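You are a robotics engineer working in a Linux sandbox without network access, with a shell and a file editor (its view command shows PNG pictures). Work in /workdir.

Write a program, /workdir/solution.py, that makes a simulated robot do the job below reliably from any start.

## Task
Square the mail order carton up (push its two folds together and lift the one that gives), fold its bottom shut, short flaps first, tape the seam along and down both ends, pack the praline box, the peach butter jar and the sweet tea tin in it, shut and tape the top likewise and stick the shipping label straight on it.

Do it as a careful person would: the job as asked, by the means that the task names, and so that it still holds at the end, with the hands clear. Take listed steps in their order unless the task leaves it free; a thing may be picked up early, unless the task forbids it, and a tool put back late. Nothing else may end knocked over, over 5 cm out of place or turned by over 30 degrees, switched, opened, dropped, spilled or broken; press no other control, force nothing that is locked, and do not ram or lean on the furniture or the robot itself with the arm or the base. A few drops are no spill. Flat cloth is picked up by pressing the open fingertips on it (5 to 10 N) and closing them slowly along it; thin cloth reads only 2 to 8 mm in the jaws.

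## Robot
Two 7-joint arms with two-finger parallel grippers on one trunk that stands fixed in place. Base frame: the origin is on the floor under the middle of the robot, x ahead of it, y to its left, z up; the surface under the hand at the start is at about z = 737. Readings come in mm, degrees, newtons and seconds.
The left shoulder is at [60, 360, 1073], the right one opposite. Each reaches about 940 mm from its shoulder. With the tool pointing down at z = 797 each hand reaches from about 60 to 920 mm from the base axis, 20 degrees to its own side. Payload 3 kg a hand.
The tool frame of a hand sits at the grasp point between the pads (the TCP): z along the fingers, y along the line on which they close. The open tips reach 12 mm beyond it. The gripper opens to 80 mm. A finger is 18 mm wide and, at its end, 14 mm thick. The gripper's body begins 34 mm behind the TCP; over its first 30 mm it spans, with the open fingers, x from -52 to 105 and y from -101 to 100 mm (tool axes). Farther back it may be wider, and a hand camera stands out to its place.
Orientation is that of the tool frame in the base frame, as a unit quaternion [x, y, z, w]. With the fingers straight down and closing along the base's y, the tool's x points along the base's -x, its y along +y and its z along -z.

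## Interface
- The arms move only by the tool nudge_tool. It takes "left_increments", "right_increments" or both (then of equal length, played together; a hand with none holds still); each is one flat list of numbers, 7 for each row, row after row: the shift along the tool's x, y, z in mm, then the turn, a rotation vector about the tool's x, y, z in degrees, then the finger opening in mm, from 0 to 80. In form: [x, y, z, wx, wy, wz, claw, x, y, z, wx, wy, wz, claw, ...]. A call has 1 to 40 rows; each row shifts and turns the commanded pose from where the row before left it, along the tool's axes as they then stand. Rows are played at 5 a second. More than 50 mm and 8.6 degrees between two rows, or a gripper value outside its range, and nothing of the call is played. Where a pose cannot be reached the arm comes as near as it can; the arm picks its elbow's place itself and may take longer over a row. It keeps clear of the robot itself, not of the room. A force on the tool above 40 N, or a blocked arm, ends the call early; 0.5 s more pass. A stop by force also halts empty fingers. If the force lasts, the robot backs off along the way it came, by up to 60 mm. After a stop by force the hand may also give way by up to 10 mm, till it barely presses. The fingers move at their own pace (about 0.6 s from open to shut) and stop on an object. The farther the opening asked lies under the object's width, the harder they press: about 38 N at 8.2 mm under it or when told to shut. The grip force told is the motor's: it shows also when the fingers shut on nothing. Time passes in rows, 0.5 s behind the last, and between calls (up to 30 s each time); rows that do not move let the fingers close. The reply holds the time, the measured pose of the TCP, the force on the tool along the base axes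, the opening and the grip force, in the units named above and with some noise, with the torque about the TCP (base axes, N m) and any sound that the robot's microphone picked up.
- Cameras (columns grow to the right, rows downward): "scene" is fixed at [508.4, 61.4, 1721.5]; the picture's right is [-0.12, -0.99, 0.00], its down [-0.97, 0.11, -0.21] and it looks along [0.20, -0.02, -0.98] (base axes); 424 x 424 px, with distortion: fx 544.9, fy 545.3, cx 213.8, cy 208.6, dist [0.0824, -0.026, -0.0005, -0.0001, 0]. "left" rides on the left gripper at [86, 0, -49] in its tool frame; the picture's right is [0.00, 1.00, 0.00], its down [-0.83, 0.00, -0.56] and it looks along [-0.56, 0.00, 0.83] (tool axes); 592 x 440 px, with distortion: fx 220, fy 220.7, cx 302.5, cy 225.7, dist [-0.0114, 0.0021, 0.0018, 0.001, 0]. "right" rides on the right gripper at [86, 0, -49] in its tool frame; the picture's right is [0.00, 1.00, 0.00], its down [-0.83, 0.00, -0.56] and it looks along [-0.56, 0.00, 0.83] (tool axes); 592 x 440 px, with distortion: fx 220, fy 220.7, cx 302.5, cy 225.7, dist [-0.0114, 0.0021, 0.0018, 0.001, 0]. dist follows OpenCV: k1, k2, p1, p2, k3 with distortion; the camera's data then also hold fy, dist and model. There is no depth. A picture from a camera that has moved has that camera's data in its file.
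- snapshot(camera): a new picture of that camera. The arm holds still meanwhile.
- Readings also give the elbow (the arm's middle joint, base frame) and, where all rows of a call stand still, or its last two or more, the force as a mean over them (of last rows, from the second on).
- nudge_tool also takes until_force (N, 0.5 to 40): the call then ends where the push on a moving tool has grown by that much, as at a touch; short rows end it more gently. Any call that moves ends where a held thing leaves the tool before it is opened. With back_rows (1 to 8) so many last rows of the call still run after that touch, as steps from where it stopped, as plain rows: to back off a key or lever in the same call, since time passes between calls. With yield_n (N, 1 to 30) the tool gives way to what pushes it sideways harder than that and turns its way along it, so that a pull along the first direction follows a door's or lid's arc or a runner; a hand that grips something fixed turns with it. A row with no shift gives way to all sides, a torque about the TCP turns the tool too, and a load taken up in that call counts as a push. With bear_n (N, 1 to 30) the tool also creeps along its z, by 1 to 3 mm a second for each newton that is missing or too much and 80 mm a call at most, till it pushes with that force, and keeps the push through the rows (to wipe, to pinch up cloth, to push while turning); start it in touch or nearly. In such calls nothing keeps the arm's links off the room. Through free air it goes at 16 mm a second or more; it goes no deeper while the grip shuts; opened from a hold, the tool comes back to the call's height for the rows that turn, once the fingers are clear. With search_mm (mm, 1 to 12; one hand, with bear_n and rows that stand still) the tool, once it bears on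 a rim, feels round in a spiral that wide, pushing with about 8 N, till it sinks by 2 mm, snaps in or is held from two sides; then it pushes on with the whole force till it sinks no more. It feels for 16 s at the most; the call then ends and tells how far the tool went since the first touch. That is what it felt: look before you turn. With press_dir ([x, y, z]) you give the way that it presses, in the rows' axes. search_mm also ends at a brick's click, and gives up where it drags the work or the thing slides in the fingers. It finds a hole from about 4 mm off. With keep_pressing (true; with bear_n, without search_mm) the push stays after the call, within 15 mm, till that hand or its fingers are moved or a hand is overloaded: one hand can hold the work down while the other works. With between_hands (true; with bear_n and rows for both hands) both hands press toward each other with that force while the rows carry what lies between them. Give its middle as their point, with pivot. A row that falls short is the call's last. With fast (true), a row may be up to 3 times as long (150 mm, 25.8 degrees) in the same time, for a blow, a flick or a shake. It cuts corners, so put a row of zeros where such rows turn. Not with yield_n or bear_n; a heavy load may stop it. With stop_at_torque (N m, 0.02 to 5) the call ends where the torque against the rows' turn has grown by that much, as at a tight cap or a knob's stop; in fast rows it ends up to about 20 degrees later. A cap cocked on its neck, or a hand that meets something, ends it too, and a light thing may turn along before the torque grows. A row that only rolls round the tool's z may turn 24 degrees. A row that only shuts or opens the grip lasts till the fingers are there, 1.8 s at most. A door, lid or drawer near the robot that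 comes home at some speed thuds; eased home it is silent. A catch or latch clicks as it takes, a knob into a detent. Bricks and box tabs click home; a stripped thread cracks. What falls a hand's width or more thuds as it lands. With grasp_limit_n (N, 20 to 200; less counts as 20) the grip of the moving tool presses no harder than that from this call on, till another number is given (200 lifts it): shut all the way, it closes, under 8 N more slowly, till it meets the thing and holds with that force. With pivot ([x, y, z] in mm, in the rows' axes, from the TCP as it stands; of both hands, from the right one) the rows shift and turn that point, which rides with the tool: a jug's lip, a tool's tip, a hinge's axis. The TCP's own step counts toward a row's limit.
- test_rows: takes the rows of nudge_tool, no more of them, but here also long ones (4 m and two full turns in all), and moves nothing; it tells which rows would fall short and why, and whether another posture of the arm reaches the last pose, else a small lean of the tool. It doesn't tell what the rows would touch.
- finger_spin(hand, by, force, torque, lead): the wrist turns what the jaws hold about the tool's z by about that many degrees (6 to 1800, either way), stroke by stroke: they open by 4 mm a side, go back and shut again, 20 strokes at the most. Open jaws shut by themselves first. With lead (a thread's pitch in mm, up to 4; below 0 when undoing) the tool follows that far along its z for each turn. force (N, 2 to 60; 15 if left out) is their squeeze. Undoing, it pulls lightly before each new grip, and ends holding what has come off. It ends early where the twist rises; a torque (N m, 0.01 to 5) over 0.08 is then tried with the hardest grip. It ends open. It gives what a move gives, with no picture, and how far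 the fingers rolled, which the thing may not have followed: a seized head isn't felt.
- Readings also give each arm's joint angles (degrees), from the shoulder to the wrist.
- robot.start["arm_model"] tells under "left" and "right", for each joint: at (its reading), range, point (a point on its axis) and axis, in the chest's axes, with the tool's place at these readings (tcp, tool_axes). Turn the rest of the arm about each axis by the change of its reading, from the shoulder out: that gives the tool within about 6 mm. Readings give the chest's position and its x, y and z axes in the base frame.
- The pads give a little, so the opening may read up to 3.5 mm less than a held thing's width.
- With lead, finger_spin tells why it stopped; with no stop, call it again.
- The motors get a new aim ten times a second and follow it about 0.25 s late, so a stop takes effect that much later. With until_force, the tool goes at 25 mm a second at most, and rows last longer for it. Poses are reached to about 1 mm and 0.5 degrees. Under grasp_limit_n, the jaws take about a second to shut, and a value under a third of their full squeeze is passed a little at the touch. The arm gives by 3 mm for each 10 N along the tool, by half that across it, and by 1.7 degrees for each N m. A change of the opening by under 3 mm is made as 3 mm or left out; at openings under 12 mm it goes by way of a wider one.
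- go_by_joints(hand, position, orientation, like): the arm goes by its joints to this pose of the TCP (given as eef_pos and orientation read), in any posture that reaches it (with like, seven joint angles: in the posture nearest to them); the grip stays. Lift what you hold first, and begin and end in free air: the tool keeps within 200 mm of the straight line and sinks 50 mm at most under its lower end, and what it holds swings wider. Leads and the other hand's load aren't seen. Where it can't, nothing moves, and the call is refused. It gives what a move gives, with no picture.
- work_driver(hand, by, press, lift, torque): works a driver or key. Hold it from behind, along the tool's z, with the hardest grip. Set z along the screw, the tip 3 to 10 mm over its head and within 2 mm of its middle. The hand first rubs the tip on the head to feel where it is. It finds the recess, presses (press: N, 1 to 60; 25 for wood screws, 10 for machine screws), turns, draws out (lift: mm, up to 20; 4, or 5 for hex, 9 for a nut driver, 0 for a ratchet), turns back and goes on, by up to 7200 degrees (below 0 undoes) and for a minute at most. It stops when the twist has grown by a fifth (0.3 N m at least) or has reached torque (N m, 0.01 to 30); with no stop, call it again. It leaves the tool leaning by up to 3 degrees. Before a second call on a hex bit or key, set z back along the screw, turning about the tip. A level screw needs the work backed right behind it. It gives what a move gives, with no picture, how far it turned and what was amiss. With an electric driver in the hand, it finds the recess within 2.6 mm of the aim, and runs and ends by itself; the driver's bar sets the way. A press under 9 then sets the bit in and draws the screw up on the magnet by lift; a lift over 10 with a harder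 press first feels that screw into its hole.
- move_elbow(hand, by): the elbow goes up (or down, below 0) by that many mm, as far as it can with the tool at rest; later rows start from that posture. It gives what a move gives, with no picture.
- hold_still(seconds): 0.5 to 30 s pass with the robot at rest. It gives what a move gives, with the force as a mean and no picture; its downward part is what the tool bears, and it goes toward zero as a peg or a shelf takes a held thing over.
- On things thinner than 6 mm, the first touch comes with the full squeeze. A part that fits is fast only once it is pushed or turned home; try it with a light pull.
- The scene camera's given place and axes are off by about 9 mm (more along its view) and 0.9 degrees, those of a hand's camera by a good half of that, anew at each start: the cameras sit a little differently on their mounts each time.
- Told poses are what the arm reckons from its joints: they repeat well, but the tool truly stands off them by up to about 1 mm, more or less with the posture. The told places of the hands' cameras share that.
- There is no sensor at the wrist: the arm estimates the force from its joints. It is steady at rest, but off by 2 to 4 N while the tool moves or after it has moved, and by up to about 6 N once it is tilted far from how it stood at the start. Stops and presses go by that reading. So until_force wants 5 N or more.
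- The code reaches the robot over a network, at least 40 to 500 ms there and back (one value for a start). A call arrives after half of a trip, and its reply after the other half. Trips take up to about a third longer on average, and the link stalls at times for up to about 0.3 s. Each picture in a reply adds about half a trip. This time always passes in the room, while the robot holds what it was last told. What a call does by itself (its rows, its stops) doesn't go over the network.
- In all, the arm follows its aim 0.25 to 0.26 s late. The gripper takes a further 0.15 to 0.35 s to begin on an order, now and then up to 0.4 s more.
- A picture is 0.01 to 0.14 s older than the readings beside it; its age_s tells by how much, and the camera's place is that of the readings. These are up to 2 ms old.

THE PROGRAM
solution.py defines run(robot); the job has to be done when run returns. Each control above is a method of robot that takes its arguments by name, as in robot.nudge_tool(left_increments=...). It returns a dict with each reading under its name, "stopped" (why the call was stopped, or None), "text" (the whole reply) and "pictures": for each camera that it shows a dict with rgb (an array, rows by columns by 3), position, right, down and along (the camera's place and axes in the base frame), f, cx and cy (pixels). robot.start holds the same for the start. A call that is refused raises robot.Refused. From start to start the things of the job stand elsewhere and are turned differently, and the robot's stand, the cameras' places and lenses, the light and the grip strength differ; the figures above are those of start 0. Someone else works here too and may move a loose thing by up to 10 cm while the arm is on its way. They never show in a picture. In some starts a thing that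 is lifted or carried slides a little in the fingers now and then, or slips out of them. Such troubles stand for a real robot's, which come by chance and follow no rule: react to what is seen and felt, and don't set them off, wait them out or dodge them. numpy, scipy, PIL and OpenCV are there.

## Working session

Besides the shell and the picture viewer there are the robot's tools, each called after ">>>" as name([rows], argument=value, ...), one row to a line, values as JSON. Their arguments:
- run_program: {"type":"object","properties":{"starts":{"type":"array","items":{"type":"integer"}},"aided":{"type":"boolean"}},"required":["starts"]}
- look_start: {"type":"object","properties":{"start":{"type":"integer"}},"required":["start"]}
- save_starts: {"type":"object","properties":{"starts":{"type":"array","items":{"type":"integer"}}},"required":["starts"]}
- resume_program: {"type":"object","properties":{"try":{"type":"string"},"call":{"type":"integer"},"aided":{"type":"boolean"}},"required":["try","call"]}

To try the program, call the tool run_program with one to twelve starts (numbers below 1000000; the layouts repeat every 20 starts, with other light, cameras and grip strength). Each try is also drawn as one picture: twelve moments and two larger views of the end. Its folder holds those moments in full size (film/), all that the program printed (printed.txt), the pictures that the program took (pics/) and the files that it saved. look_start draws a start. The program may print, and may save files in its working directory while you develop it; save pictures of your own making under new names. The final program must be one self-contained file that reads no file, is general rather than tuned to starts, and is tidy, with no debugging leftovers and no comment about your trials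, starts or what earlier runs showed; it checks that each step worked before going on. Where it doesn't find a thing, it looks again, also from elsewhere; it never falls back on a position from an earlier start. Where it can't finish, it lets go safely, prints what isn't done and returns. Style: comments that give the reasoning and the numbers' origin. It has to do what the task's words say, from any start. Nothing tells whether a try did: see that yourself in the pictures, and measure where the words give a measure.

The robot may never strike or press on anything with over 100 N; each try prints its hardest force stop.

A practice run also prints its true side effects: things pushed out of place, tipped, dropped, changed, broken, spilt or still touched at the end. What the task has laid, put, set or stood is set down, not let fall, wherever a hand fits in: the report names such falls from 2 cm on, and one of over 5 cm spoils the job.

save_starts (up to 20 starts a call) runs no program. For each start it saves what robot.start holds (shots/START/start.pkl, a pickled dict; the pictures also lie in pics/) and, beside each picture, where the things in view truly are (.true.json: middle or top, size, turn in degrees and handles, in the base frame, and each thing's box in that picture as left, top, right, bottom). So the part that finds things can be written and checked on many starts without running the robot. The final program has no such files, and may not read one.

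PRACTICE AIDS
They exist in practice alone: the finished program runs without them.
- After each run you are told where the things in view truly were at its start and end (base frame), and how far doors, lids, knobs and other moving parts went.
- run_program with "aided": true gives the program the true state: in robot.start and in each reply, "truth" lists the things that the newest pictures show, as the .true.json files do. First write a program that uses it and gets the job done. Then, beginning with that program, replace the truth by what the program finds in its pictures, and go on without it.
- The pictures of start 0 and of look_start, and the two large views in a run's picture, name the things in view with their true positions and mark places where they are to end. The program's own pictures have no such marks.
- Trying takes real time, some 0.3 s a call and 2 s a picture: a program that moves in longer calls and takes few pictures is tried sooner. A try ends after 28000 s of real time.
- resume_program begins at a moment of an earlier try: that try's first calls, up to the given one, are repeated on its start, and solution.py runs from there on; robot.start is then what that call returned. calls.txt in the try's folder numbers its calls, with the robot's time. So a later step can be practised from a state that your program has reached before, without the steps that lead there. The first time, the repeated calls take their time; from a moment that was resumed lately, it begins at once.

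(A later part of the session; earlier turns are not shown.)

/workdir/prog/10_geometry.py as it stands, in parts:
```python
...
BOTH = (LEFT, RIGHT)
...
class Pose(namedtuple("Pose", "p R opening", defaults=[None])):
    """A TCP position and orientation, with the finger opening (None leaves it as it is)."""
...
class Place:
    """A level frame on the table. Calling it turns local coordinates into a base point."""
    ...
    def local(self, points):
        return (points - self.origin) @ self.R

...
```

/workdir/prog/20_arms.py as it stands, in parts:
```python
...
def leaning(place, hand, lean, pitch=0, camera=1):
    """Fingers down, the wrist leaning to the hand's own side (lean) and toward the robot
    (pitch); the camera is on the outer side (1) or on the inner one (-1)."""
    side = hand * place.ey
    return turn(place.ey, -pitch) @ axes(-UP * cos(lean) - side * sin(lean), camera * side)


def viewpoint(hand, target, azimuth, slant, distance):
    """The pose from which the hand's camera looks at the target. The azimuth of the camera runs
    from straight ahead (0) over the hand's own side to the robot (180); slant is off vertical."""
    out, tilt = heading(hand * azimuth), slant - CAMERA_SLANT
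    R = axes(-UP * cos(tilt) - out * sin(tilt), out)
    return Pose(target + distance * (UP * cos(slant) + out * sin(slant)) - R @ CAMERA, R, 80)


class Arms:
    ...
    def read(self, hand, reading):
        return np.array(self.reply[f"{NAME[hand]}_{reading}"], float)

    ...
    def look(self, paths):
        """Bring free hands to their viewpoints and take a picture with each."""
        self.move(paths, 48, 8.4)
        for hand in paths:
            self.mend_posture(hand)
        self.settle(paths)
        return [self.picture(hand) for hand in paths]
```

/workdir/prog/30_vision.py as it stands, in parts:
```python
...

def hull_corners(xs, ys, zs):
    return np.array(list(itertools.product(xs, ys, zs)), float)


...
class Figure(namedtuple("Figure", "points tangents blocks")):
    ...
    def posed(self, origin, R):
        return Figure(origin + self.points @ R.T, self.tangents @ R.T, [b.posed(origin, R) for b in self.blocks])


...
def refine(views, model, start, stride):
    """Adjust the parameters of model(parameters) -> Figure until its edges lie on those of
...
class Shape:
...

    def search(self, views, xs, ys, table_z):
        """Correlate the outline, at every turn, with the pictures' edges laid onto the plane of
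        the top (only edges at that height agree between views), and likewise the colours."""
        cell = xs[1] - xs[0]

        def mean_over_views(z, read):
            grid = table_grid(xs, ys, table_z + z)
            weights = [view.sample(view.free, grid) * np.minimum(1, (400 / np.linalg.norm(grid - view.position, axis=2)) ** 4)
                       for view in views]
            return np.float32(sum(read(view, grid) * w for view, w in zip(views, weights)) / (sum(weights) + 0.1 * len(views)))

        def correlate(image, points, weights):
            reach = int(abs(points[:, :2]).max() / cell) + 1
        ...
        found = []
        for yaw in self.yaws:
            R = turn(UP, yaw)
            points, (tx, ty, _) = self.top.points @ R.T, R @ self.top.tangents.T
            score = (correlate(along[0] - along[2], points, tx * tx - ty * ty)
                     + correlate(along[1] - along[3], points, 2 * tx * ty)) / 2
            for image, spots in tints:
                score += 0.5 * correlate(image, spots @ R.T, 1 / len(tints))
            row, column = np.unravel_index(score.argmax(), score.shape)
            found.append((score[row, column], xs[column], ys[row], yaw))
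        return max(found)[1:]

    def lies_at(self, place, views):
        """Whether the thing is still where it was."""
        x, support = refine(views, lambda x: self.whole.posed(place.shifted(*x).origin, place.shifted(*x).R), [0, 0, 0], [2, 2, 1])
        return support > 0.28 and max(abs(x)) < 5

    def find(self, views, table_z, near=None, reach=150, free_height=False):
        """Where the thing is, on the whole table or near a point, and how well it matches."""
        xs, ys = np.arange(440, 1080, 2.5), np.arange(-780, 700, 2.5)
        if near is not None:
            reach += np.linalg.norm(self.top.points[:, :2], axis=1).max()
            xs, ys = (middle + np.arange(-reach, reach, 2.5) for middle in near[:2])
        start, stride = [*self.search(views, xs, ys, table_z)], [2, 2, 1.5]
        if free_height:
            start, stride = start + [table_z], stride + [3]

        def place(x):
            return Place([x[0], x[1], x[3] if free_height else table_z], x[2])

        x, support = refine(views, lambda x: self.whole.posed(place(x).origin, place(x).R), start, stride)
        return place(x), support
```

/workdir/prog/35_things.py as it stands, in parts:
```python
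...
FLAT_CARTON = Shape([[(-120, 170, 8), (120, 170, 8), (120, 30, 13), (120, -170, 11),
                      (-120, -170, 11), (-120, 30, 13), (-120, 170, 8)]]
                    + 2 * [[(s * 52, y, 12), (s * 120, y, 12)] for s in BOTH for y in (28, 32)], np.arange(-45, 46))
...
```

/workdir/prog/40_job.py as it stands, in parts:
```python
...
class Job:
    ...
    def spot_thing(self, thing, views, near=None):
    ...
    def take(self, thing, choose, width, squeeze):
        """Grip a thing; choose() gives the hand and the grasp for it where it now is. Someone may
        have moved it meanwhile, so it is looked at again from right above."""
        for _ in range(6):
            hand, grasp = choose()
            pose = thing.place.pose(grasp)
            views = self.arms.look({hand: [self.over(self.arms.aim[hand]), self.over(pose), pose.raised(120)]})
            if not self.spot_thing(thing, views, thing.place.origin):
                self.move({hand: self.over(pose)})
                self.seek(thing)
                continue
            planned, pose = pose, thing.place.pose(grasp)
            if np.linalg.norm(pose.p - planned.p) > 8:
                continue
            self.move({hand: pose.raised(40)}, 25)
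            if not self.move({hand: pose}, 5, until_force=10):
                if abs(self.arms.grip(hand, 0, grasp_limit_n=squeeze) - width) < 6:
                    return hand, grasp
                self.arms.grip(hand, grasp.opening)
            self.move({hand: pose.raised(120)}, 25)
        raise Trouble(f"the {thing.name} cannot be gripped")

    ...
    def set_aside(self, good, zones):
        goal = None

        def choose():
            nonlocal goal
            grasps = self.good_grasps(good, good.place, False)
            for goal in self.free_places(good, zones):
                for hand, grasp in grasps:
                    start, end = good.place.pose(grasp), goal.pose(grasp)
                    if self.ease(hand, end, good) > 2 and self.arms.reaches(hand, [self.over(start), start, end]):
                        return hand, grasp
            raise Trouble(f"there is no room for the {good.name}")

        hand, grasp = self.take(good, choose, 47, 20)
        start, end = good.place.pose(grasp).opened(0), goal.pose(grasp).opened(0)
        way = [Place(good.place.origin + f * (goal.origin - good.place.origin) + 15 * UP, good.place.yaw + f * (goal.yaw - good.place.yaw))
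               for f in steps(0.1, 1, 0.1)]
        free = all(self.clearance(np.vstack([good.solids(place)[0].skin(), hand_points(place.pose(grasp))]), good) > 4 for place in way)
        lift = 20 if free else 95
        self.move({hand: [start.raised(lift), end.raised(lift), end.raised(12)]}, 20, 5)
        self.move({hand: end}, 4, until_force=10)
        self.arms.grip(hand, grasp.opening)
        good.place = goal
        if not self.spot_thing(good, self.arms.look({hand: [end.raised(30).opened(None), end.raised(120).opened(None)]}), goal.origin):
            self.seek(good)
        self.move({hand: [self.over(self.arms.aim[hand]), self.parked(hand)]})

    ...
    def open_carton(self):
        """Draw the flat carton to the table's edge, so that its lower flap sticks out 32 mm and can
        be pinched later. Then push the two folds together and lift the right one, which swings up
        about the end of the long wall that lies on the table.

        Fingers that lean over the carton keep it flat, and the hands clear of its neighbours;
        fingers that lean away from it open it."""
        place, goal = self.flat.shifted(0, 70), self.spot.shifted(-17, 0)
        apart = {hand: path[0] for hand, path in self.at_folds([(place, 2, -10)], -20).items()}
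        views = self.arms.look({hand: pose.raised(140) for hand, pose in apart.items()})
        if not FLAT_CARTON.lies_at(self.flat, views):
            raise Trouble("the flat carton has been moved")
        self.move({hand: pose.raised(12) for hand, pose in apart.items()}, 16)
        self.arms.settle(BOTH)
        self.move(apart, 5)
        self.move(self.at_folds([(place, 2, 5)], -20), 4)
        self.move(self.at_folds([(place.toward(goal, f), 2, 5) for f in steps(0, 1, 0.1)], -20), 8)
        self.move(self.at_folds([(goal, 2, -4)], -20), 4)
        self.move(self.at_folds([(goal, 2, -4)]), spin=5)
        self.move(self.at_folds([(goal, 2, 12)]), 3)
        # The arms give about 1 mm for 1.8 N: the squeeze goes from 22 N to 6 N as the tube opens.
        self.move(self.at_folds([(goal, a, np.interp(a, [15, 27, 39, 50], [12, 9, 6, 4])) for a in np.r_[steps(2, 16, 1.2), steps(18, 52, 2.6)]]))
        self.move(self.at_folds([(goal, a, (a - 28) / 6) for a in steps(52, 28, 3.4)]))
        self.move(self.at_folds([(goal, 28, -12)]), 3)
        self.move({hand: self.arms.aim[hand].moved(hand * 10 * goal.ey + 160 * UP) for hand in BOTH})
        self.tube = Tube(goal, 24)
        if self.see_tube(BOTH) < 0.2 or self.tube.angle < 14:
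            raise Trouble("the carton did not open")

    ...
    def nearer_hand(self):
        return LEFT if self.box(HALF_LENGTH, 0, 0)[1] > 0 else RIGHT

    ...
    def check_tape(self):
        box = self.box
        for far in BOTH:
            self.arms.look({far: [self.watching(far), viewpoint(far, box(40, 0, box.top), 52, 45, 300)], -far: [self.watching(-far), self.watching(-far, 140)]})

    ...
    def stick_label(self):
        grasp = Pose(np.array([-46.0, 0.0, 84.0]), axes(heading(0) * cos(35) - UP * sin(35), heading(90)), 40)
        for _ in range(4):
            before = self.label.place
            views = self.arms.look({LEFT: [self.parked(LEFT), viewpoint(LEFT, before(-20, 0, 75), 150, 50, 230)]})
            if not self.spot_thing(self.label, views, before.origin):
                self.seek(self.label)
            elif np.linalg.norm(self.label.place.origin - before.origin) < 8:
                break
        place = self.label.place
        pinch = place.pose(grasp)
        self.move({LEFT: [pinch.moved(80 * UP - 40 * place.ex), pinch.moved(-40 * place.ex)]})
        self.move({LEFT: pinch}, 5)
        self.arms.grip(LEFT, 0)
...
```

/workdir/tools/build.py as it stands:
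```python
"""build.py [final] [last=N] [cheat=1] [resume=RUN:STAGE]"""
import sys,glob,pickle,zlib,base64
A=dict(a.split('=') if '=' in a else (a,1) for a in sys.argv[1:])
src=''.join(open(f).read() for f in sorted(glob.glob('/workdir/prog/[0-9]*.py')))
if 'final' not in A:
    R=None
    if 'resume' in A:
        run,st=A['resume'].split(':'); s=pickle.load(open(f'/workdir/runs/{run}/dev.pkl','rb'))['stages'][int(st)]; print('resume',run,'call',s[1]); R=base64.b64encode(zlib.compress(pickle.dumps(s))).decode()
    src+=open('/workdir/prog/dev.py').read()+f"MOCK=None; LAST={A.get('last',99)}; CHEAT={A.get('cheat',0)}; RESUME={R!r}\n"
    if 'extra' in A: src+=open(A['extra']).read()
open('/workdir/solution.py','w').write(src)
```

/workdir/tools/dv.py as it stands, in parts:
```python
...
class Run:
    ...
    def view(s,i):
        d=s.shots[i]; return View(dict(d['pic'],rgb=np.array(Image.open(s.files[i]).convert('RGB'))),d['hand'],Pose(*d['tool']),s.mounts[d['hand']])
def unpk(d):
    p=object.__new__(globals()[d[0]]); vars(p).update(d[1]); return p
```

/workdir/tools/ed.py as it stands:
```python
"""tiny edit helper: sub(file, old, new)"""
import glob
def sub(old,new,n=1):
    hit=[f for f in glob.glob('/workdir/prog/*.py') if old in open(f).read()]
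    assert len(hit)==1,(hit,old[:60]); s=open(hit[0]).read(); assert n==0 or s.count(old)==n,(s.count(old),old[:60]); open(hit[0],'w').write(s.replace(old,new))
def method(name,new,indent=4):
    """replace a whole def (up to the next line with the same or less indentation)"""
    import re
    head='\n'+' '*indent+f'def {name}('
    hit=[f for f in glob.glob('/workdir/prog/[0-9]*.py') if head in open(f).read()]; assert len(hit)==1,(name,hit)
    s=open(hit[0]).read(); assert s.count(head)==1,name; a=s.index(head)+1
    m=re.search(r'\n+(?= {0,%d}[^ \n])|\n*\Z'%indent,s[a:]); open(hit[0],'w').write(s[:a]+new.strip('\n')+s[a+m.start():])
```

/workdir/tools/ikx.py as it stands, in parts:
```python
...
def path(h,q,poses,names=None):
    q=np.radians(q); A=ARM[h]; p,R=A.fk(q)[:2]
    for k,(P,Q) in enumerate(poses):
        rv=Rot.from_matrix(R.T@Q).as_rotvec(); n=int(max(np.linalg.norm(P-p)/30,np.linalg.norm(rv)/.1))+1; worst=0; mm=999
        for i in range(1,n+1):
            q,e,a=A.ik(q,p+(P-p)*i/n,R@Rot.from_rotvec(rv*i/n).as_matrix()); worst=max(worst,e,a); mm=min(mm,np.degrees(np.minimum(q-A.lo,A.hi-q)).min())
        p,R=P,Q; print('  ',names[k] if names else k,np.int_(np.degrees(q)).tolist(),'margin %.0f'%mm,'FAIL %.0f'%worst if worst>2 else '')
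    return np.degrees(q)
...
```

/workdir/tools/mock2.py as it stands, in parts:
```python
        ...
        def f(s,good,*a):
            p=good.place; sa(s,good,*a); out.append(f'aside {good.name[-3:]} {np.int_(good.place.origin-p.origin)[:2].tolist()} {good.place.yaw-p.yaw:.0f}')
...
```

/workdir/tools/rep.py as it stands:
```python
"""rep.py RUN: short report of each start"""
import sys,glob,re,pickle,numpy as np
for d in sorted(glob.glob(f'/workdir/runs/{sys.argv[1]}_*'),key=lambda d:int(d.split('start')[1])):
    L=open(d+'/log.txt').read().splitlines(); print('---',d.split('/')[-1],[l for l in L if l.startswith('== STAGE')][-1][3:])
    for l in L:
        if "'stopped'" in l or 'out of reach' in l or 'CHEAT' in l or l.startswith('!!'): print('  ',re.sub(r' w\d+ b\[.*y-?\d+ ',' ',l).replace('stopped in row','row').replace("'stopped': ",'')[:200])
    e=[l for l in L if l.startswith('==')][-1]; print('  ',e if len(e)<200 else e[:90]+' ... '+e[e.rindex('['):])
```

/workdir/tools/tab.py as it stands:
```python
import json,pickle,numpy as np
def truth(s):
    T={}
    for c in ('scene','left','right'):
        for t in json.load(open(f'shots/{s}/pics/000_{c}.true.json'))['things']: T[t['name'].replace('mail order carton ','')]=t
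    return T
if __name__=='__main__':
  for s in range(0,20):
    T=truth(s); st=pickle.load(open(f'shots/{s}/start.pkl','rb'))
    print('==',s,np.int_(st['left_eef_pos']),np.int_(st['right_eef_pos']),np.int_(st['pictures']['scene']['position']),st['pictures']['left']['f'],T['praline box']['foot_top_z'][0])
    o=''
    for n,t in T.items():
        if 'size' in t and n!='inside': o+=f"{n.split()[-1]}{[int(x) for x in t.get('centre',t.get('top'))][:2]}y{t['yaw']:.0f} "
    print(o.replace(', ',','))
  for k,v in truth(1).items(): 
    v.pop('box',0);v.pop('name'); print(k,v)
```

```bash
cd /workdir && python - <<'E'
import sys; sys.path.insert(0,'tools')
from ed import *
s=open('prog/30_vision.py').read(); a=s.index("    def lies_at"); b=s.index("    def find(self, views"); open('prog/30_vision.py','w').write(s[:a]+s[b:])
sub('def search(self, views, xs, ys, table_z):','def search(self, views, table_z, near, reach):')
sub("""        cell = xs[1] - xs[0]
""","""        cell = 2.5
        if near is None:
            xs, ys, allowed = np.arange(440, 1080, cell), np.arange(-780, 700, cell), True
        else:
            span = reach + np.linalg.norm(self.top.points[:, :2], axis=1).max()
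            xs, ys = (middle + np.arange(-span, span, cell) for middle in near[:2])
            allowed = np.hypot(xs - near[0], ys[:, None] - near[1]) < reach
""")
sub("np.unravel_index(score.argmax(), score.shape)","np.unravel_index((score * allowed).argmax(), score.shape)")
sub("""        xs, ys = np.arange(440, 1080, 2.5), np.arange(-780, 700, 2.5)
        if near is not None:
            reach += np.linalg.norm(self.top.points[:, :2], axis=1).max()
            xs, ys = (middle + np.arange(-reach, reach, 2.5) for middle in near[:2])
        start, stride = [*self.search(views, xs, ys, table_z)]""","        start, stride = [*self.search(views, table_z, near, reach)]")
sub("near=None, reach=150","near=None, reach=112")
sub("        if not FLAT_CARTON.lies_at(self.flat, views):\n","        if np.linalg.norm(FLAT_CARTON.find(views, self.table_z, self.flat.origin)[0].origin - self.flat.origin) > 8:\n")
sub("viewpoint(far, box(40, 0, box.top), 52, 45, 300)]","Pose(box(175, far * 100, box.top + 60), leaning(box, far, 10, 32))]")
sub("        for far in BOTH:\n            self.arms.look({far:","        for far in [self.nearer_hand()]:\n            self.arms.look({far:")
E
export OMP_NUM_THREADS=1; python tools/build.py cheat=1 && python tools/mock2.py 2>&1 | sed 's/ q\[[-0-9,]*\]//g; s/SHORT stick_label[^;]*;\?//g; s/aside[^;]*;\?//g' | grep -E "FAIL|HIT|SHORT" | cut -c1-130
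cd tools; python - <<'E'
from dv import *
for s in (0,2,9,10,11,15,18):
    r=Run(f'052_start{s}'); F=[f for f in r.fits if f['kind']=='shape']; p=unpk(F[0]['got']); V=[r.view(i) for i in F[2]['views']]
    q,sup=FLAT_CARTON.find(V,p.origin[2],p.origin); print(s,p.local(q.origin)[:2],end='; ')
E
```

```text
L1 spot [655, -51] t726 == DONE |    SHORT fold_top:1267 right 4mm 1d; SHORT fold_top:1269 right 70mm 18d; SHORT fold_top:1271 rig
L3 spot [678, 20] t701 == DONE |   SHORT lay_tape:1349 right 25mm 3d;    
L5 spot [632, 9] t724 == DONE |    SHORT fold_top:1267 right 5mm 1d; SHORT fold_top:1269 right 74mm 19d; SHORT fold_top:1271 right
L6 spot [624, -63] t733 == DONE |    SHORT fold_top:1267 right 12mm 1d
L7 spot [627, 99] t709 == DONE |   SHORT square_carton:1095 left 2mm 0d;     
L11 spot [631, -18] t720 == DONE |   SHORT fold_top:1267 right 8mm 2d; SHORT fold_top:1269 right 64mm 17d; SHORT fold_top:1271 rig
0 [2.1 0.3]; 2 [ 2.9 -0.5]; 9 [ 1. -0.]; 10 [-0.   0.3]; 11 [-0.4  0.6]; 15 [-0.   3.1]; 18 [105.8  -1.3]; 
```

```bash
cd /workdir && python - <<'E'
import sys; sys.path.insert(0,'tools')
from ed import *
method('find','''
    def find(self, views, table_z, near=None, free_height=False):
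        """Where the thing is, on the whole table or near its last place, and how well it matches."""
        def place(x):
            return Place([x[0], x[1], x[3] if free_height else table_z], x[2])

        starts = [self.search(views, table_z, near)] + ([(*near.origin[:2], near.yaw)] if near else [])
        x, support = max((refine(views, lambda x: self.whole.posed(place(x).origin, place(x).R),
                                 [*start, table_z][:3 + free_height], [2, 2, 1.5, 3][:3 + free_height])
                          for start in starts), key=lambda fit: fit[1])
        return place(x), support
''')
sub('def search(self, views, table_z, near, reach):','def search(self, views, table_z, near):')
sub("""            span = reach + np.linalg.norm(self.top.points[:, :2], axis=1).max()
            xs, ys = (middle + np.arange(-span, span, cell) for middle in near[:2])
            allowed = np.hypot(xs - near[0], ys[:, None] - near[1]) < reach
""","""            span = MOVED_BY + np.linalg.norm(self.top.points[:, :2], axis=1).max()
            xs, ys = (middle + np.arange(-span, span, cell) for middle in near.origin[:2])
            allowed = np.hypot(xs - near.origin[0], ys[:, None] - near.origin[1]) < MOVED_BY
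""")
sub("def hull_corners(","MOVED_BY = 112                          # others may move a thing by 100 mm; a little is added\n\n\ndef hull_corners(")
sub("self.table_z, self.flat.origin)[0]","self.table_z, self.flat)[0]")
sub("self.spot_thing(thing, views, thing.place.origin)","self.spot_thing(thing, views, thing.place)")
sub("), goal.origin):","), goal):"); sub("views, before.origin):","views, before):")
E
export OMP_NUM_THREADS=1; python tools/build.py cheat=1 && python tools/mock2.py 10 | cut -c1-100
cd tools; python - <<'E'
from dv import *
for s in (0,2,9,10,11,15,18):
    r=Run(f'052_start{s}'); F=[f for f in r.fits if f['kind']=='shape']; p=unpk(F[0]['got']); V=[r.view(i) for i in F[2]['views']]
    q,sup=FLAT_CARTON.find(V,p.origin[2],p); print(s,p.local(q.origin)[:2],end='; ')
E
```

```text
L10 spot [624, -62] t733 == DONE | aside tin [-9,40] 0; aside jar [-26,-213] 0; aside box [40,70] -3
0 [2.1 0.3]; 2 [0.3 0.3]; 9 [0.5 0. ]; 10 [-0.   0.3]; 11 [-0.4  0.6]; 15 [-0.   3.1]; 18 [ 0.3 -2.4]; 
```

>>> run_program(starts=[3,5,7,9], aided=true)

```text
start 3: the program crashed; ended at 430 s after 200 calls; force stops 1, the hardest at 44 N; side effects: mo carton back bottom is still touched; mo carton front bottom is still touched; picture: runs/054_start3/film.png
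truly, at the start (base frame, mm): mail order carton middle [730.0, 55.0, 732.0], turned -87.0 degrees; praline box middle [730.0, 305.0, 750.0], turned 59.0 degrees; mail order carton inside top [686.0, 52.0, 804.0], turned -87.0 degrees; peach butter jar middle [663.0, -269.0, 763.0], turned -77.0 degrees; sweet tea tin middle [623.0, 329.0, 764.0], turned -46.0 degrees; shipping label middle [829.0, 266.0, 805.0], turned -87.0 degrees; mail order carton back bottom flap middle [652.0, -90.0, 741.0], turned to 0.0 degrees (shut 90.0, open 0.0); mail order carton back wall middle [738.0, -85.0, 741.0], turned to 178.0 degrees (shut 90.0, open 0.0); red tape gun middle [805.0, -328.0, 759.0], turned 13.0 degrees; mail order carton back top flap middle [824.0, -80.0, 741.0], turned to 0.0 degrees (shut 90.0, open 0.0); mail order carton left bottom flap middle [646.0, 80.0, 738.0], turned to 0.0 degrees (shut 90.0, open 0.0); mail order carton front bottom flap middle [644.0, 50.0, 732.0], turned to 0.0 degrees (shut 90.0, open 0.0); mail order carton left wall middle [729.0, 85.0, 738.0], turned to 2.0 degrees (shut 90.0, open 0.0); label feeder middle [860.0, 267.0, 768.0], turned -87.0 degrees; mail order carton front top flap middle [816.0, 60.0, 732.0], turned to 0.0 degrees (shut 90.0, open 0.0)
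truly, at the end (base frame, mm): mail order carton middle [677.0, -47.0, 852.0], turned 4.0 degrees; mail order carton inside top [672.0, 25.0, 896.0], turned 4.0 degrees; shipping label middle [829.0, 266.0, 805.0], turned -87.0 degrees; mail order carton back bottom flap middle [669.0, 61.0, 902.0], turned to 90.3 degrees (shut 90.0, open 0.0); mail order carton front bottom flap middle [674.0, -11.0, 902.0], turned to 90.3 degrees (shut 90.0, open 0.0); mail order carton back wall middle [667.0, 97.0, 852.0], turned to 90.1 degrees (shut 90.0, open 0.0); mail order carton right bottom flap middle [738.0, 30.0, 898.0], turned to 90.0 degrees (shut 90.0, open 0.0); mail order carton right wall middle [773.0, 32.0, 852.0], turned to 89.9 degrees (shut 90.0, open 0.0); mail order carton left bottom flap middle [606.0, 20.0, 898.0], turned to 90.0 degrees (shut 90.0, open 0.0); mail order carton back top flap middle [667.0, 96.0, 765.0], turned to 0.8 degrees (shut 90.0, open 0.0); mail order carton front top flap middle [677.0, -46.0, 765.0], turned to 0.3 degrees (shut 90.0, open 0.0); mail order carton left wall middle [570.0, 18.0, 852.0], turned to 89.9 degrees (shut 90.0, open 0.0); label feeder middle [860.0, 267.0, 768.0], turned -87.0 degrees; red tape gun middle [807.0, -327.0, 759.0], turned 14.0 degrees; carton leaflet middle [1092.0, 5.0, 863.0], turned -87.0 degrees
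truly, parts that move: mail order carton back bottom flap turns from 90 (shut) to 0 (open) degrees: 0 at the start, -1.4 to 90.3 on the way, 90.3 at the end; mail order carton back wall turns from 90 (shut) to 0 (open) degrees: 178 at the start, 45 to 178 on the way, 90.1 at the end; mail order carton back top flap turns from 90 (shut) to 0 (open) degrees: 0 at the start, -0.1 to 1.8 on the way, 0.8 at the end; mail order carton left bottom flap turns from 90 (shut) to 0 (open) degrees: 0 at the start, 0 to 101.8 on the way, 90 at the end; mail order carton front bottom flap turns from 90 (shut) to 0 (open) degrees: 0 at the start, -1.1 to 90.3 on the way, 90.3 at the end; mail order carton left wall turns from 90 (shut) to 0 (open) degrees: 2 at the start, 2 to 135 on the way, 89.9 at the end; mail order carton front top flap turns from 90 (shut) to 0 (open) degrees: 0 at the start, -0.5 to 2.7 on the way, 0.3 at the end; mail order carton left top flap turns from 90 (shut) to 0 (open) degrees: 0 at the start, 0 to 0.3 on the way, 0.3 at the end
Traceback (most recent call last):
  File "solution.py", line 1607, in run
    pickle.dump(dict(hist=spy.hist,shots=shots,fits=fits,stages=stages,mounts=job.arms.mounts),open('dev.pkl','wb'))
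    ~~~~~~~~~~~^^^^^^^^^^^^^^^^^^^^^^^^^^^^^^^^^^^^^^^^^^^^^^^^^^^^^^^^^^^^^^^^^^^^^^^^^^^^^^^^^^^^^^^^^^^^^^^^^^^^^
_pickle.PicklingError: Can't pickle <class '<run_path>.Place'>: import of module '<run_path>' failed

start 5: the program crashed; ended at 470 s after 219 calls; force stops 1, the hardest at 48 N; side effects: mo carton back is still touched; mo carton front bottom is still touched; picture: runs/054_start5/film.png
truly, at the start (base frame, mm): mail order carton middle [658.0, 35.0, 737.0], turned -88.0 degrees; praline box middle [711.0, 241.0, 755.0], turned -26.0 degrees; mail order carton inside top [614.0, 33.0, 808.0], turned -88.0 degrees; peach butter jar middle [675.0, -259.0, 768.0], turned -88.0 degrees; sweet tea tin middle [605.0, 257.0, 768.0], turned 162.0 degrees; shipping label middle [815.0, 241.0, 810.0], turned -84.0 degrees; mail order carton back bottom flap middle [578.0, -108.0, 745.0], turned to 0.0 degrees (shut 90.0, open 0.0); mail order carton back wall middle [664.0, -105.0, 745.0], turned to 178.0 degrees (shut 90.0, open 0.0); mail order carton front bottom flap middle [572.0, 32.0, 737.0], turned to 0.0 degrees (shut 90.0, open 0.0); mail order carton left bottom flap middle [574.0, 62.0, 743.0], turned to 0.0 degrees (shut 90.0, open 0.0); mail order carton back top flap middle [750.0, -101.0, 745.0], turned to 0.0 degrees (shut 90.0, open 0.0); mail order carton left wall middle [657.0, 65.0, 743.0], turned to 2.0 degrees (shut 90.0, open 0.0); red tape gun middle [730.0, -347.0, 764.0], turned 14.0 degrees; mail order carton front top flap middle [744.0, 39.0, 737.0], turned to 0.0 degrees (shut 90.0, open 0.0); label feeder middle [846.0, 245.0, 772.0], turned -84.0 degrees; mail order carton left top flap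 middle [739.0, 69.0, 743.0], turned to 0.0 degrees (shut 90.0, open 0.0)
truly, at the end (base frame, mm): mail order carton middle [629.0, -66.0, 856.0], turned 2.0 degrees; mail order carton inside top [626.0, 5.0, 901.0], turned 2.0 degrees; sweet tea tin middle [609.0, 284.0, 768.0], turned 163.0 degrees; shipping label middle [815.0, 241.0, 810.0], turned -84.0 degrees; mail order carton front bottom flap middle [627.0, -31.0, 907.0], turned to 90.3 degrees (shut 90.0, open 0.0); mail order carton back bottom flap middle [625.0, 42.0, 907.0], turned to 90.3 degrees (shut 90.0, open 0.0); mail order carton back wall middle [624.0, 77.0, 857.0], turned to 90.1 degrees (shut 90.0, open 0.0); mail order carton right bottom flap middle [692.0, 8.0, 903.0], turned to 89.9 degrees (shut 90.0, open 0.0); mail order carton right wall middle [728.0, 9.0, 856.0], turned to 89.9 degrees (shut 90.0, open 0.0); mail order carton left bottom flap middle [560.0, 3.0, 903.0], turned to 89.9 degrees (shut 90.0, open 0.0); mail order carton back top flap middle [624.0, 77.0, 770.0], turned to 0.7 degrees (shut 90.0, open 0.0); mail order carton front top flap middle [629.0, -66.0, 770.0], turned to 0.8 degrees (shut 90.0, open 0.0); mail order carton left wall middle [524.0, 2.0, 856.0], turned to 89.9 degrees (shut 90.0, open 0.0); mail order carton left top flap middle [524.0, 2.0, 774.0], turned to 0.4 degrees (shut 90.0, open 0.0); label feeder middle [846.0, 245.0, 772.0], turned -84.0 degrees; red tape gun middle [732.0, -346.0, 764.0], turned 14.0 degrees
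truly, parts that move: mail order carton back bottom flap turns from 90 (shut) to 0 (open) degrees: 0 at the start, -1.6 to 90.3 on the way, 90.3 at the end; mail order carton back wall turns from 90 (shut) to 0 (open) degrees: 178 at the start, 45 to 178 on the way, 90.1 at the end; mail order carton front bottom flap turns from 90 (shut) to 0 (open) degrees: 0 at the start, -2.1 to 90.3 on the way, 90.3 at the end; mail order carton left bottom flap turns from 90 (shut) to 0 (open) degrees: 0 at the start, 0 to 101.5 on the way, 89.9 at the end; mail order carton back top flap turns from 90 (shut) to 0 (open) degrees: 0 at the start, -0.4 to 1.6 on the way, 0.7 at the end; mail order carton left wall turns from 90 (shut) to 0 (open) degrees: 2 at the start, 2 to 135 on the way, 89.9 at the end; mail order carton front top flap turns from 90 (shut) to 0 (open) degrees: 0 at the start, 0 to 7.6 on the way, 0.8 at the end; mail order carton left top flap turns from 90 (shut) to 0 (open) degrees: 0 at the start, 0 to 0.4 on the way, 0.4 at the end
Traceback (most recent call last):
  File "solution.py", line 1607, in run
    pickle.dump(dict(hist=spy.hist,shots=shots,fits=fits,stages=stages,mounts=job.arms.mounts),open('dev.pkl','wb'))
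    ~~~~~~~~~~~^^^^^^^^^^^^^^^^^^^^^^^^^^^^^^^^^^^^^^^^^^^^^^^^^^^^^^^^^^^^^^^^^^^^^^^^^^^^^^^^^^^^^^^^^^^^^^^^^^^^^
_pickle.PicklingError: Can't pickle <class '<run_path>.Place'>: import of module '<run_path>' failed

start 7: the program crashed; ended at 396 s after 180 calls; force stops 0; side effects: mo carton back bottom is still touched; mo carton front bottom is still touched; picture: runs/054_start7/film.png
truly, at the start (base frame, mm): mail order carton middle [677.0, 137.0, 736.0], turned -83.0 degrees; praline box middle [666.0, 416.0, 755.0], turned 90.0 degrees; mail order carton inside top [633.0, 132.0, 808.0], turned -83.0 degrees; peach butter jar middle [632.0, -191.0, 768.0], turned -73.0 degrees; sweet tea tin middle [574.0, 354.0, 768.0], turned 162.0 degrees; shipping label middle [762.0, 354.0, 810.0], turned -83.0 degrees; mail order carton back bottom flap middle [609.0, -12.0, 745.0], turned to 0.0 degrees (shut 90.0, open 0.0); mail order carton back wall middle [694.0, -2.0, 745.0], turned to 178.0 degrees (shut 90.0, open 0.0); mail order carton front bottom flap middle [592.0, 127.0, 736.0], turned to 0.0 degrees (shut 90.0, open 0.0); mail order carton back top flap middle [780.0, 9.0, 745.0], turned to 0.0 degrees (shut 90.0, open 0.0); mail order carton left bottom flap middle [592.0, 157.0, 743.0], turned to 0.0 degrees (shut 90.0, open 0.0); red tape gun middle [777.0, -240.0, 764.0], turned 17.0 degrees; mail order carton left wall middle [674.0, 167.0, 743.0], turned to 2.0 degrees (shut 90.0, open 0.0); label feeder middle [793.0, 358.0, 772.0], turned -83.0 degrees; mail order carton front top flap middle [763.0, 148.0, 736.0], turned to 0.0 degrees (shut 90.0, open 0.0); mail order carton left top flap middle [756.0,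 177.0, 743.0], turned to 0.0 degrees (shut 90.0, open 0.0)
truly, at the end (base frame, mm): mail order carton middle [640.0, 26.0, 856.0], turned 3.0 degrees; praline box middle [666.0, 416.0, 755.0], turned 90.0 degrees; mail order carton inside top [636.0, 98.0, 901.0], turned 3.0 degrees; peach butter jar middle [647.0, -365.0, 768.0], turned -73.0 degrees; sweet tea tin middle [575.0, 366.0, 768.0], turned 163.0 degrees; shipping label middle [762.0, 354.0, 810.0], turned -83.0 degrees; mail order carton left bottom flap middle [570.0, 95.0, 903.0], turned to 90.0 degrees (shut 90.0, open 0.0); mail order carton left wall middle [535.0, 93.0, 856.0], turned to 89.9 degrees (shut 90.0, open 0.0); mail order carton front bottom flap middle [638.0, 62.0, 907.0], turned to 90.3 degrees (shut 90.0, open 0.0); mail order carton back bottom flap middle [635.0, 134.0, 907.0], turned to 90.3 degrees (shut 90.0, open 0.0); mail order carton back wall middle [633.0, 170.0, 856.0], turned to 90.1 degrees (shut 90.0, open 0.0); mail order carton right bottom flap middle [703.0, 101.0, 903.0], turned to 90.0 degrees (shut 90.0, open 0.0); mail order carton left top flap middle [535.0, 93.0, 774.0], turned to 0.4 degrees (shut 90.0, open 0.0); mail order carton front top flap middle [640.0, 27.0, 770.0], turned to 1.2 degrees (shut 90.0, open 0.0); mail order carton back top flap middle [633.0, 169.0, 770.0], turned to 1.3 degrees (shut 90.0, open 0.0); mail order carton right wall middle [738.0, 103.0, 856.0], turned to 89.9 degrees (shut 90.0, open 0.0)
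truly, parts that move: mail order carton back bottom flap turns from 90 (shut) to 0 (open) degrees: 0 at the start, -2.6 to 90.3 on the way, 90.3 at the end; mail order carton back wall turns from 90 (shut) to 0 (open) degrees: 178 at the start, 45 to 178 on the way, 90.1 at the end; mail order carton front bottom flap turns from 90 (shut) to 0 (open) degrees: 0 at the start, -0.9 to 90.3 on the way, 90.3 at the end; mail order carton back top flap turns from 90 (shut) to 0 (open) degrees: 0 at the start, -0.4 to 1.6 on the way, 1.3 at the end; mail order carton left bottom flap turns from 90 (shut) to 0 (open) degrees: 0 at the start, 0 to 101.2 on the way, 90 at the end; mail order carton left wall turns from 90 (shut) to 0 (open) degrees: 2 at the start, 2 to 135 on the way, 89.9 at the end; mail order carton front top flap turns from 90 (shut) to 0 (open) degrees: 0 at the start, 0 to 3 on the way, 1.2 at the end; mail order carton left top flap turns from 90 (shut) to 0 (open) degrees: 0 at the start, 0 to 0.4 on the way, 0.4 at the end
Traceback (most recent call last):
  File "solution.py", line 1607, in run
    pickle.dump(dict(hist=spy.hist,shots=shots,fits=fits,stages=stages,mounts=job.arms.mounts),open('dev.pkl','wb'))
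    ~~~~~~~~~~~^^^^^^^^^^^^^^^^^^^^^^^^^^^^^^^^^^^^^^^^^^^^^^^^^^^^^^^^^^^^^^^^^^^^^^^^^^^^^^^^^^^^^^^^^^^^^^^^^^^^^
_pickle.PicklingError: Can't pickle <class '<run_path>.Place'>: import of module '<run_path>' failed

start 9: the program crashed; ended at 424 s after 203 calls; force stops 1, the hardest at 46 N; side effects: mo carton is still touched; mo carton back bottom is still touched; mo carton front bottom is still touched; picture: runs/054_start9/film.png
truly, at the start (base frame, mm): mail order carton middle [658.0, -44.0, 732.0], turned -80.0 degrees; praline box middle [661.0, 230.0, 751.0], turned 129.0 degrees; mail order carton inside top [614.0, -52.0, 804.0], turned -80.0 degrees; peach butter jar middle [564.0, -373.0, 764.0], turned -75.0 degrees; sweet tea tin middle [656.0, 125.0, 764.0], turned 102.0 degrees; shipping label middle [800.0, 130.0, 806.0], turned -52.0 degrees; mail order carton back bottom flap middle [598.0, -197.0, 741.0], turned to 0.0 degrees (shut 90.0, open 0.0); mail order carton back wall middle [683.0, -182.0, 741.0], turned to 178.0 degrees (shut 90.0, open 0.0); label feeder middle [825.0, 149.0, 768.0], turned -52.0 degrees; mail order carton front bottom flap middle [573.0, -60.0, 732.0], turned to 0.0 degrees (shut 90.0, open 0.0); mail order carton left wall middle [653.0, -15.0, 739.0], turned to 2.0 degrees (shut 90.0, open 0.0); mail order carton left bottom flap middle [571.0, -29.0, 739.0], turned to 0.0 degrees (shut 90.0, open 0.0); mail order carton back top flap middle [768.0, -167.0, 741.0], turned to 0.0 degrees (shut 90.0, open 0.0); mail order carton left top flap middle [734.0, 0.0, 739.0], turned to 0.0 degrees (shut 90.0, open 0.0); red tape gun middle [775.0, -469.0, 760.0], turned -8.0 degrees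; mail order carton front top flap middle [743.0, -29.0, 732.0], turned to 0.0 degrees (shut 90.0, open 0.0)
truly, at the end (base frame, mm): mail order carton middle [604.0, -112.0, 852.0], turned 1.0 degrees; praline box middle [661.0, 230.0, 751.0], turned 129.0 degrees; mail order carton inside top [603.0, -40.0, 897.0], turned 1.0 degrees; sweet tea tin middle [558.0, 223.0, 764.0], turned 102.0 degrees; shipping label middle [800.0, 130.0, 806.0], turned -52.0 degrees; mail order carton front bottom flap middle [604.0, -76.0, 903.0], turned to 90.3 degrees (shut 90.0, open 0.0); mail order carton back bottom flap middle [603.0, -3.0, 903.0], turned to 90.3 degrees (shut 90.0, open 0.0); mail order carton back wall middle [602.0, 32.0, 852.0], turned to 90.3 degrees (shut 90.0, open 0.0); mail order carton right bottom flap middle [670.0, -39.0, 899.0], turned to 90.0 degrees (shut 90.0, open 0.0); mail order carton right wall middle [705.0, -38.0, 852.0], turned to 89.7 degrees (shut 90.0, open 0.0); mail order carton left bottom flap middle [537.0, -41.0, 899.0], turned to 90.0 degrees (shut 90.0, open 0.0); mail order carton front top flap middle [604.0, -111.0, 766.0], turned to 0.8 degrees (shut 90.0, open 0.0); mail order carton back top flap middle [602.0, 32.0, 766.0], turned to 0.7 degrees (shut 90.0, open 0.0); mail order carton left wall middle [501.0, -41.0, 852.0], turned to 89.7 degrees (shut 90.0, open 0.0); label feeder middle [825.0, 149.0, 768.0], turned -52.0 degrees; red tape gun middle [776.0, -468.0, 760.0], turned -8.0 degrees
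truly, parts that move: mail order carton back bottom flap turns from 90 (shut) to 0 (open) degrees: 0 at the start, -2.6 to 90.3 on the way, 90.3 at the end; mail order carton back wall turns from 90 (shut) to 0 (open) degrees: 178 at the start, 45 to 178 on the way, 90.3 at the end; mail order carton front bottom flap turns from 90 (shut) to 0 (open) degrees: 0 at the start, -1.5 to 90.3 on the way, 90.3 at the end; mail order carton left wall turns from 90 (shut) to 0 (open) degrees: 2 at the start, 2 to 135 on the way, 89.7 at the end; mail order carton left bottom flap turns from 90 (shut) to 0 (open) degrees: 0 at the start, 0 to 100 on the way, 90 at the end; mail order carton back top flap turns from 90 (shut) to 0 (open) degrees: 0 at the start, -0.3 to 2.2 on the way, 0.7 at the end; mail order carton left top flap turns from 90 (shut) to 0 (open) degrees: 0 at the start, 0 to 0.2 on the way, 0.2 at the end; mail order carton front top flap turns from 90 (shut) to 0 (open) degrees: 0 at the start, -0.4 to 1.5 on the way, 0.8 at the end
Traceback (most recent call last):
  File "solution.py", line 1607, in run
    pickle.dump(dict(hist=spy.hist,shots=shots,fits=fits,stages=stages,mounts=job.arms.mounts),open('dev.pkl','wb'))
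    ~~~~~~~~~~~^^^^^^^^^^^^^^^^^^^^^^^^^^^^^^^^^^^^^^^^^^^^^^^^^^^^^^^^^^^^^^^^^^^^^^^^^^^^^^^^^^^^^^^^^^^^^^^^^^^^^
_pickle.PicklingError: Can't pickle <class '<run_path>.Place'>: import of module '<run_path>' failed
```

```bash
cd /workdir; python tools/rep.py 054
```

```text
--- 054_start3 STAGE 7 turn_over call 194
   #198 turn_over:1400 nu t430 l[1,0,23]F[-7,6,14]w38 r[1,-1,23]F[-5,-3,10]w38 {'row 18 (left hand): the force on the tool passed its limit at 44 N (the readings are from after the'}
   == FAILED Trouble('stopped in row 18 (left hand): the force on the tool passed its limit a ... ['turn_over:1400', 'move:242']
--- 054_start5 STAGE 7 turn_over call 213
   #217 turn_over:1400 nu t470 l[3,2,16]F[0,-2,0]w40 r[3,-3,24]F[-2,-3,10]w38 {'row 18 (right hand): the force on the tool passed its limit at 48 N (the readings are from after th'}
   == FAILED Trouble('stopped in row 18 (right hand): the force on the tool passed its limit  ... ['turn_over:1400', 'move:242']
--- 054_start7 STAGE 6 tape call 139
   #158 lay_tape:1351 nu t363 l[-2,-2,10]F[0,2,7]w52 r[3,0,15]F[1,0,1]w0 {'row 12 (right hand): the held thing left the tool; the commanded pose is now the measured one', 'heard': 'thud'}
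   == FAILED Trouble('the tape gun cannot be found') ['tape:1328', 'seek:858']
--- 054_start9 STAGE 7 turn_over call 197
   #201 turn_over:1400 nu t424 l[2,1,23]F[-3,6,12]w38 r[2,-1,21]F[-6,-2,15]w38 {'row 18 (right hand): the force on the tool passed its limit at 46 N (the readings are from after th'}
   == FAILED Trouble('stopped in row 18 (right hand): the force on the tool passed its limit  ... ['turn_over:1400', 'move:242']
```

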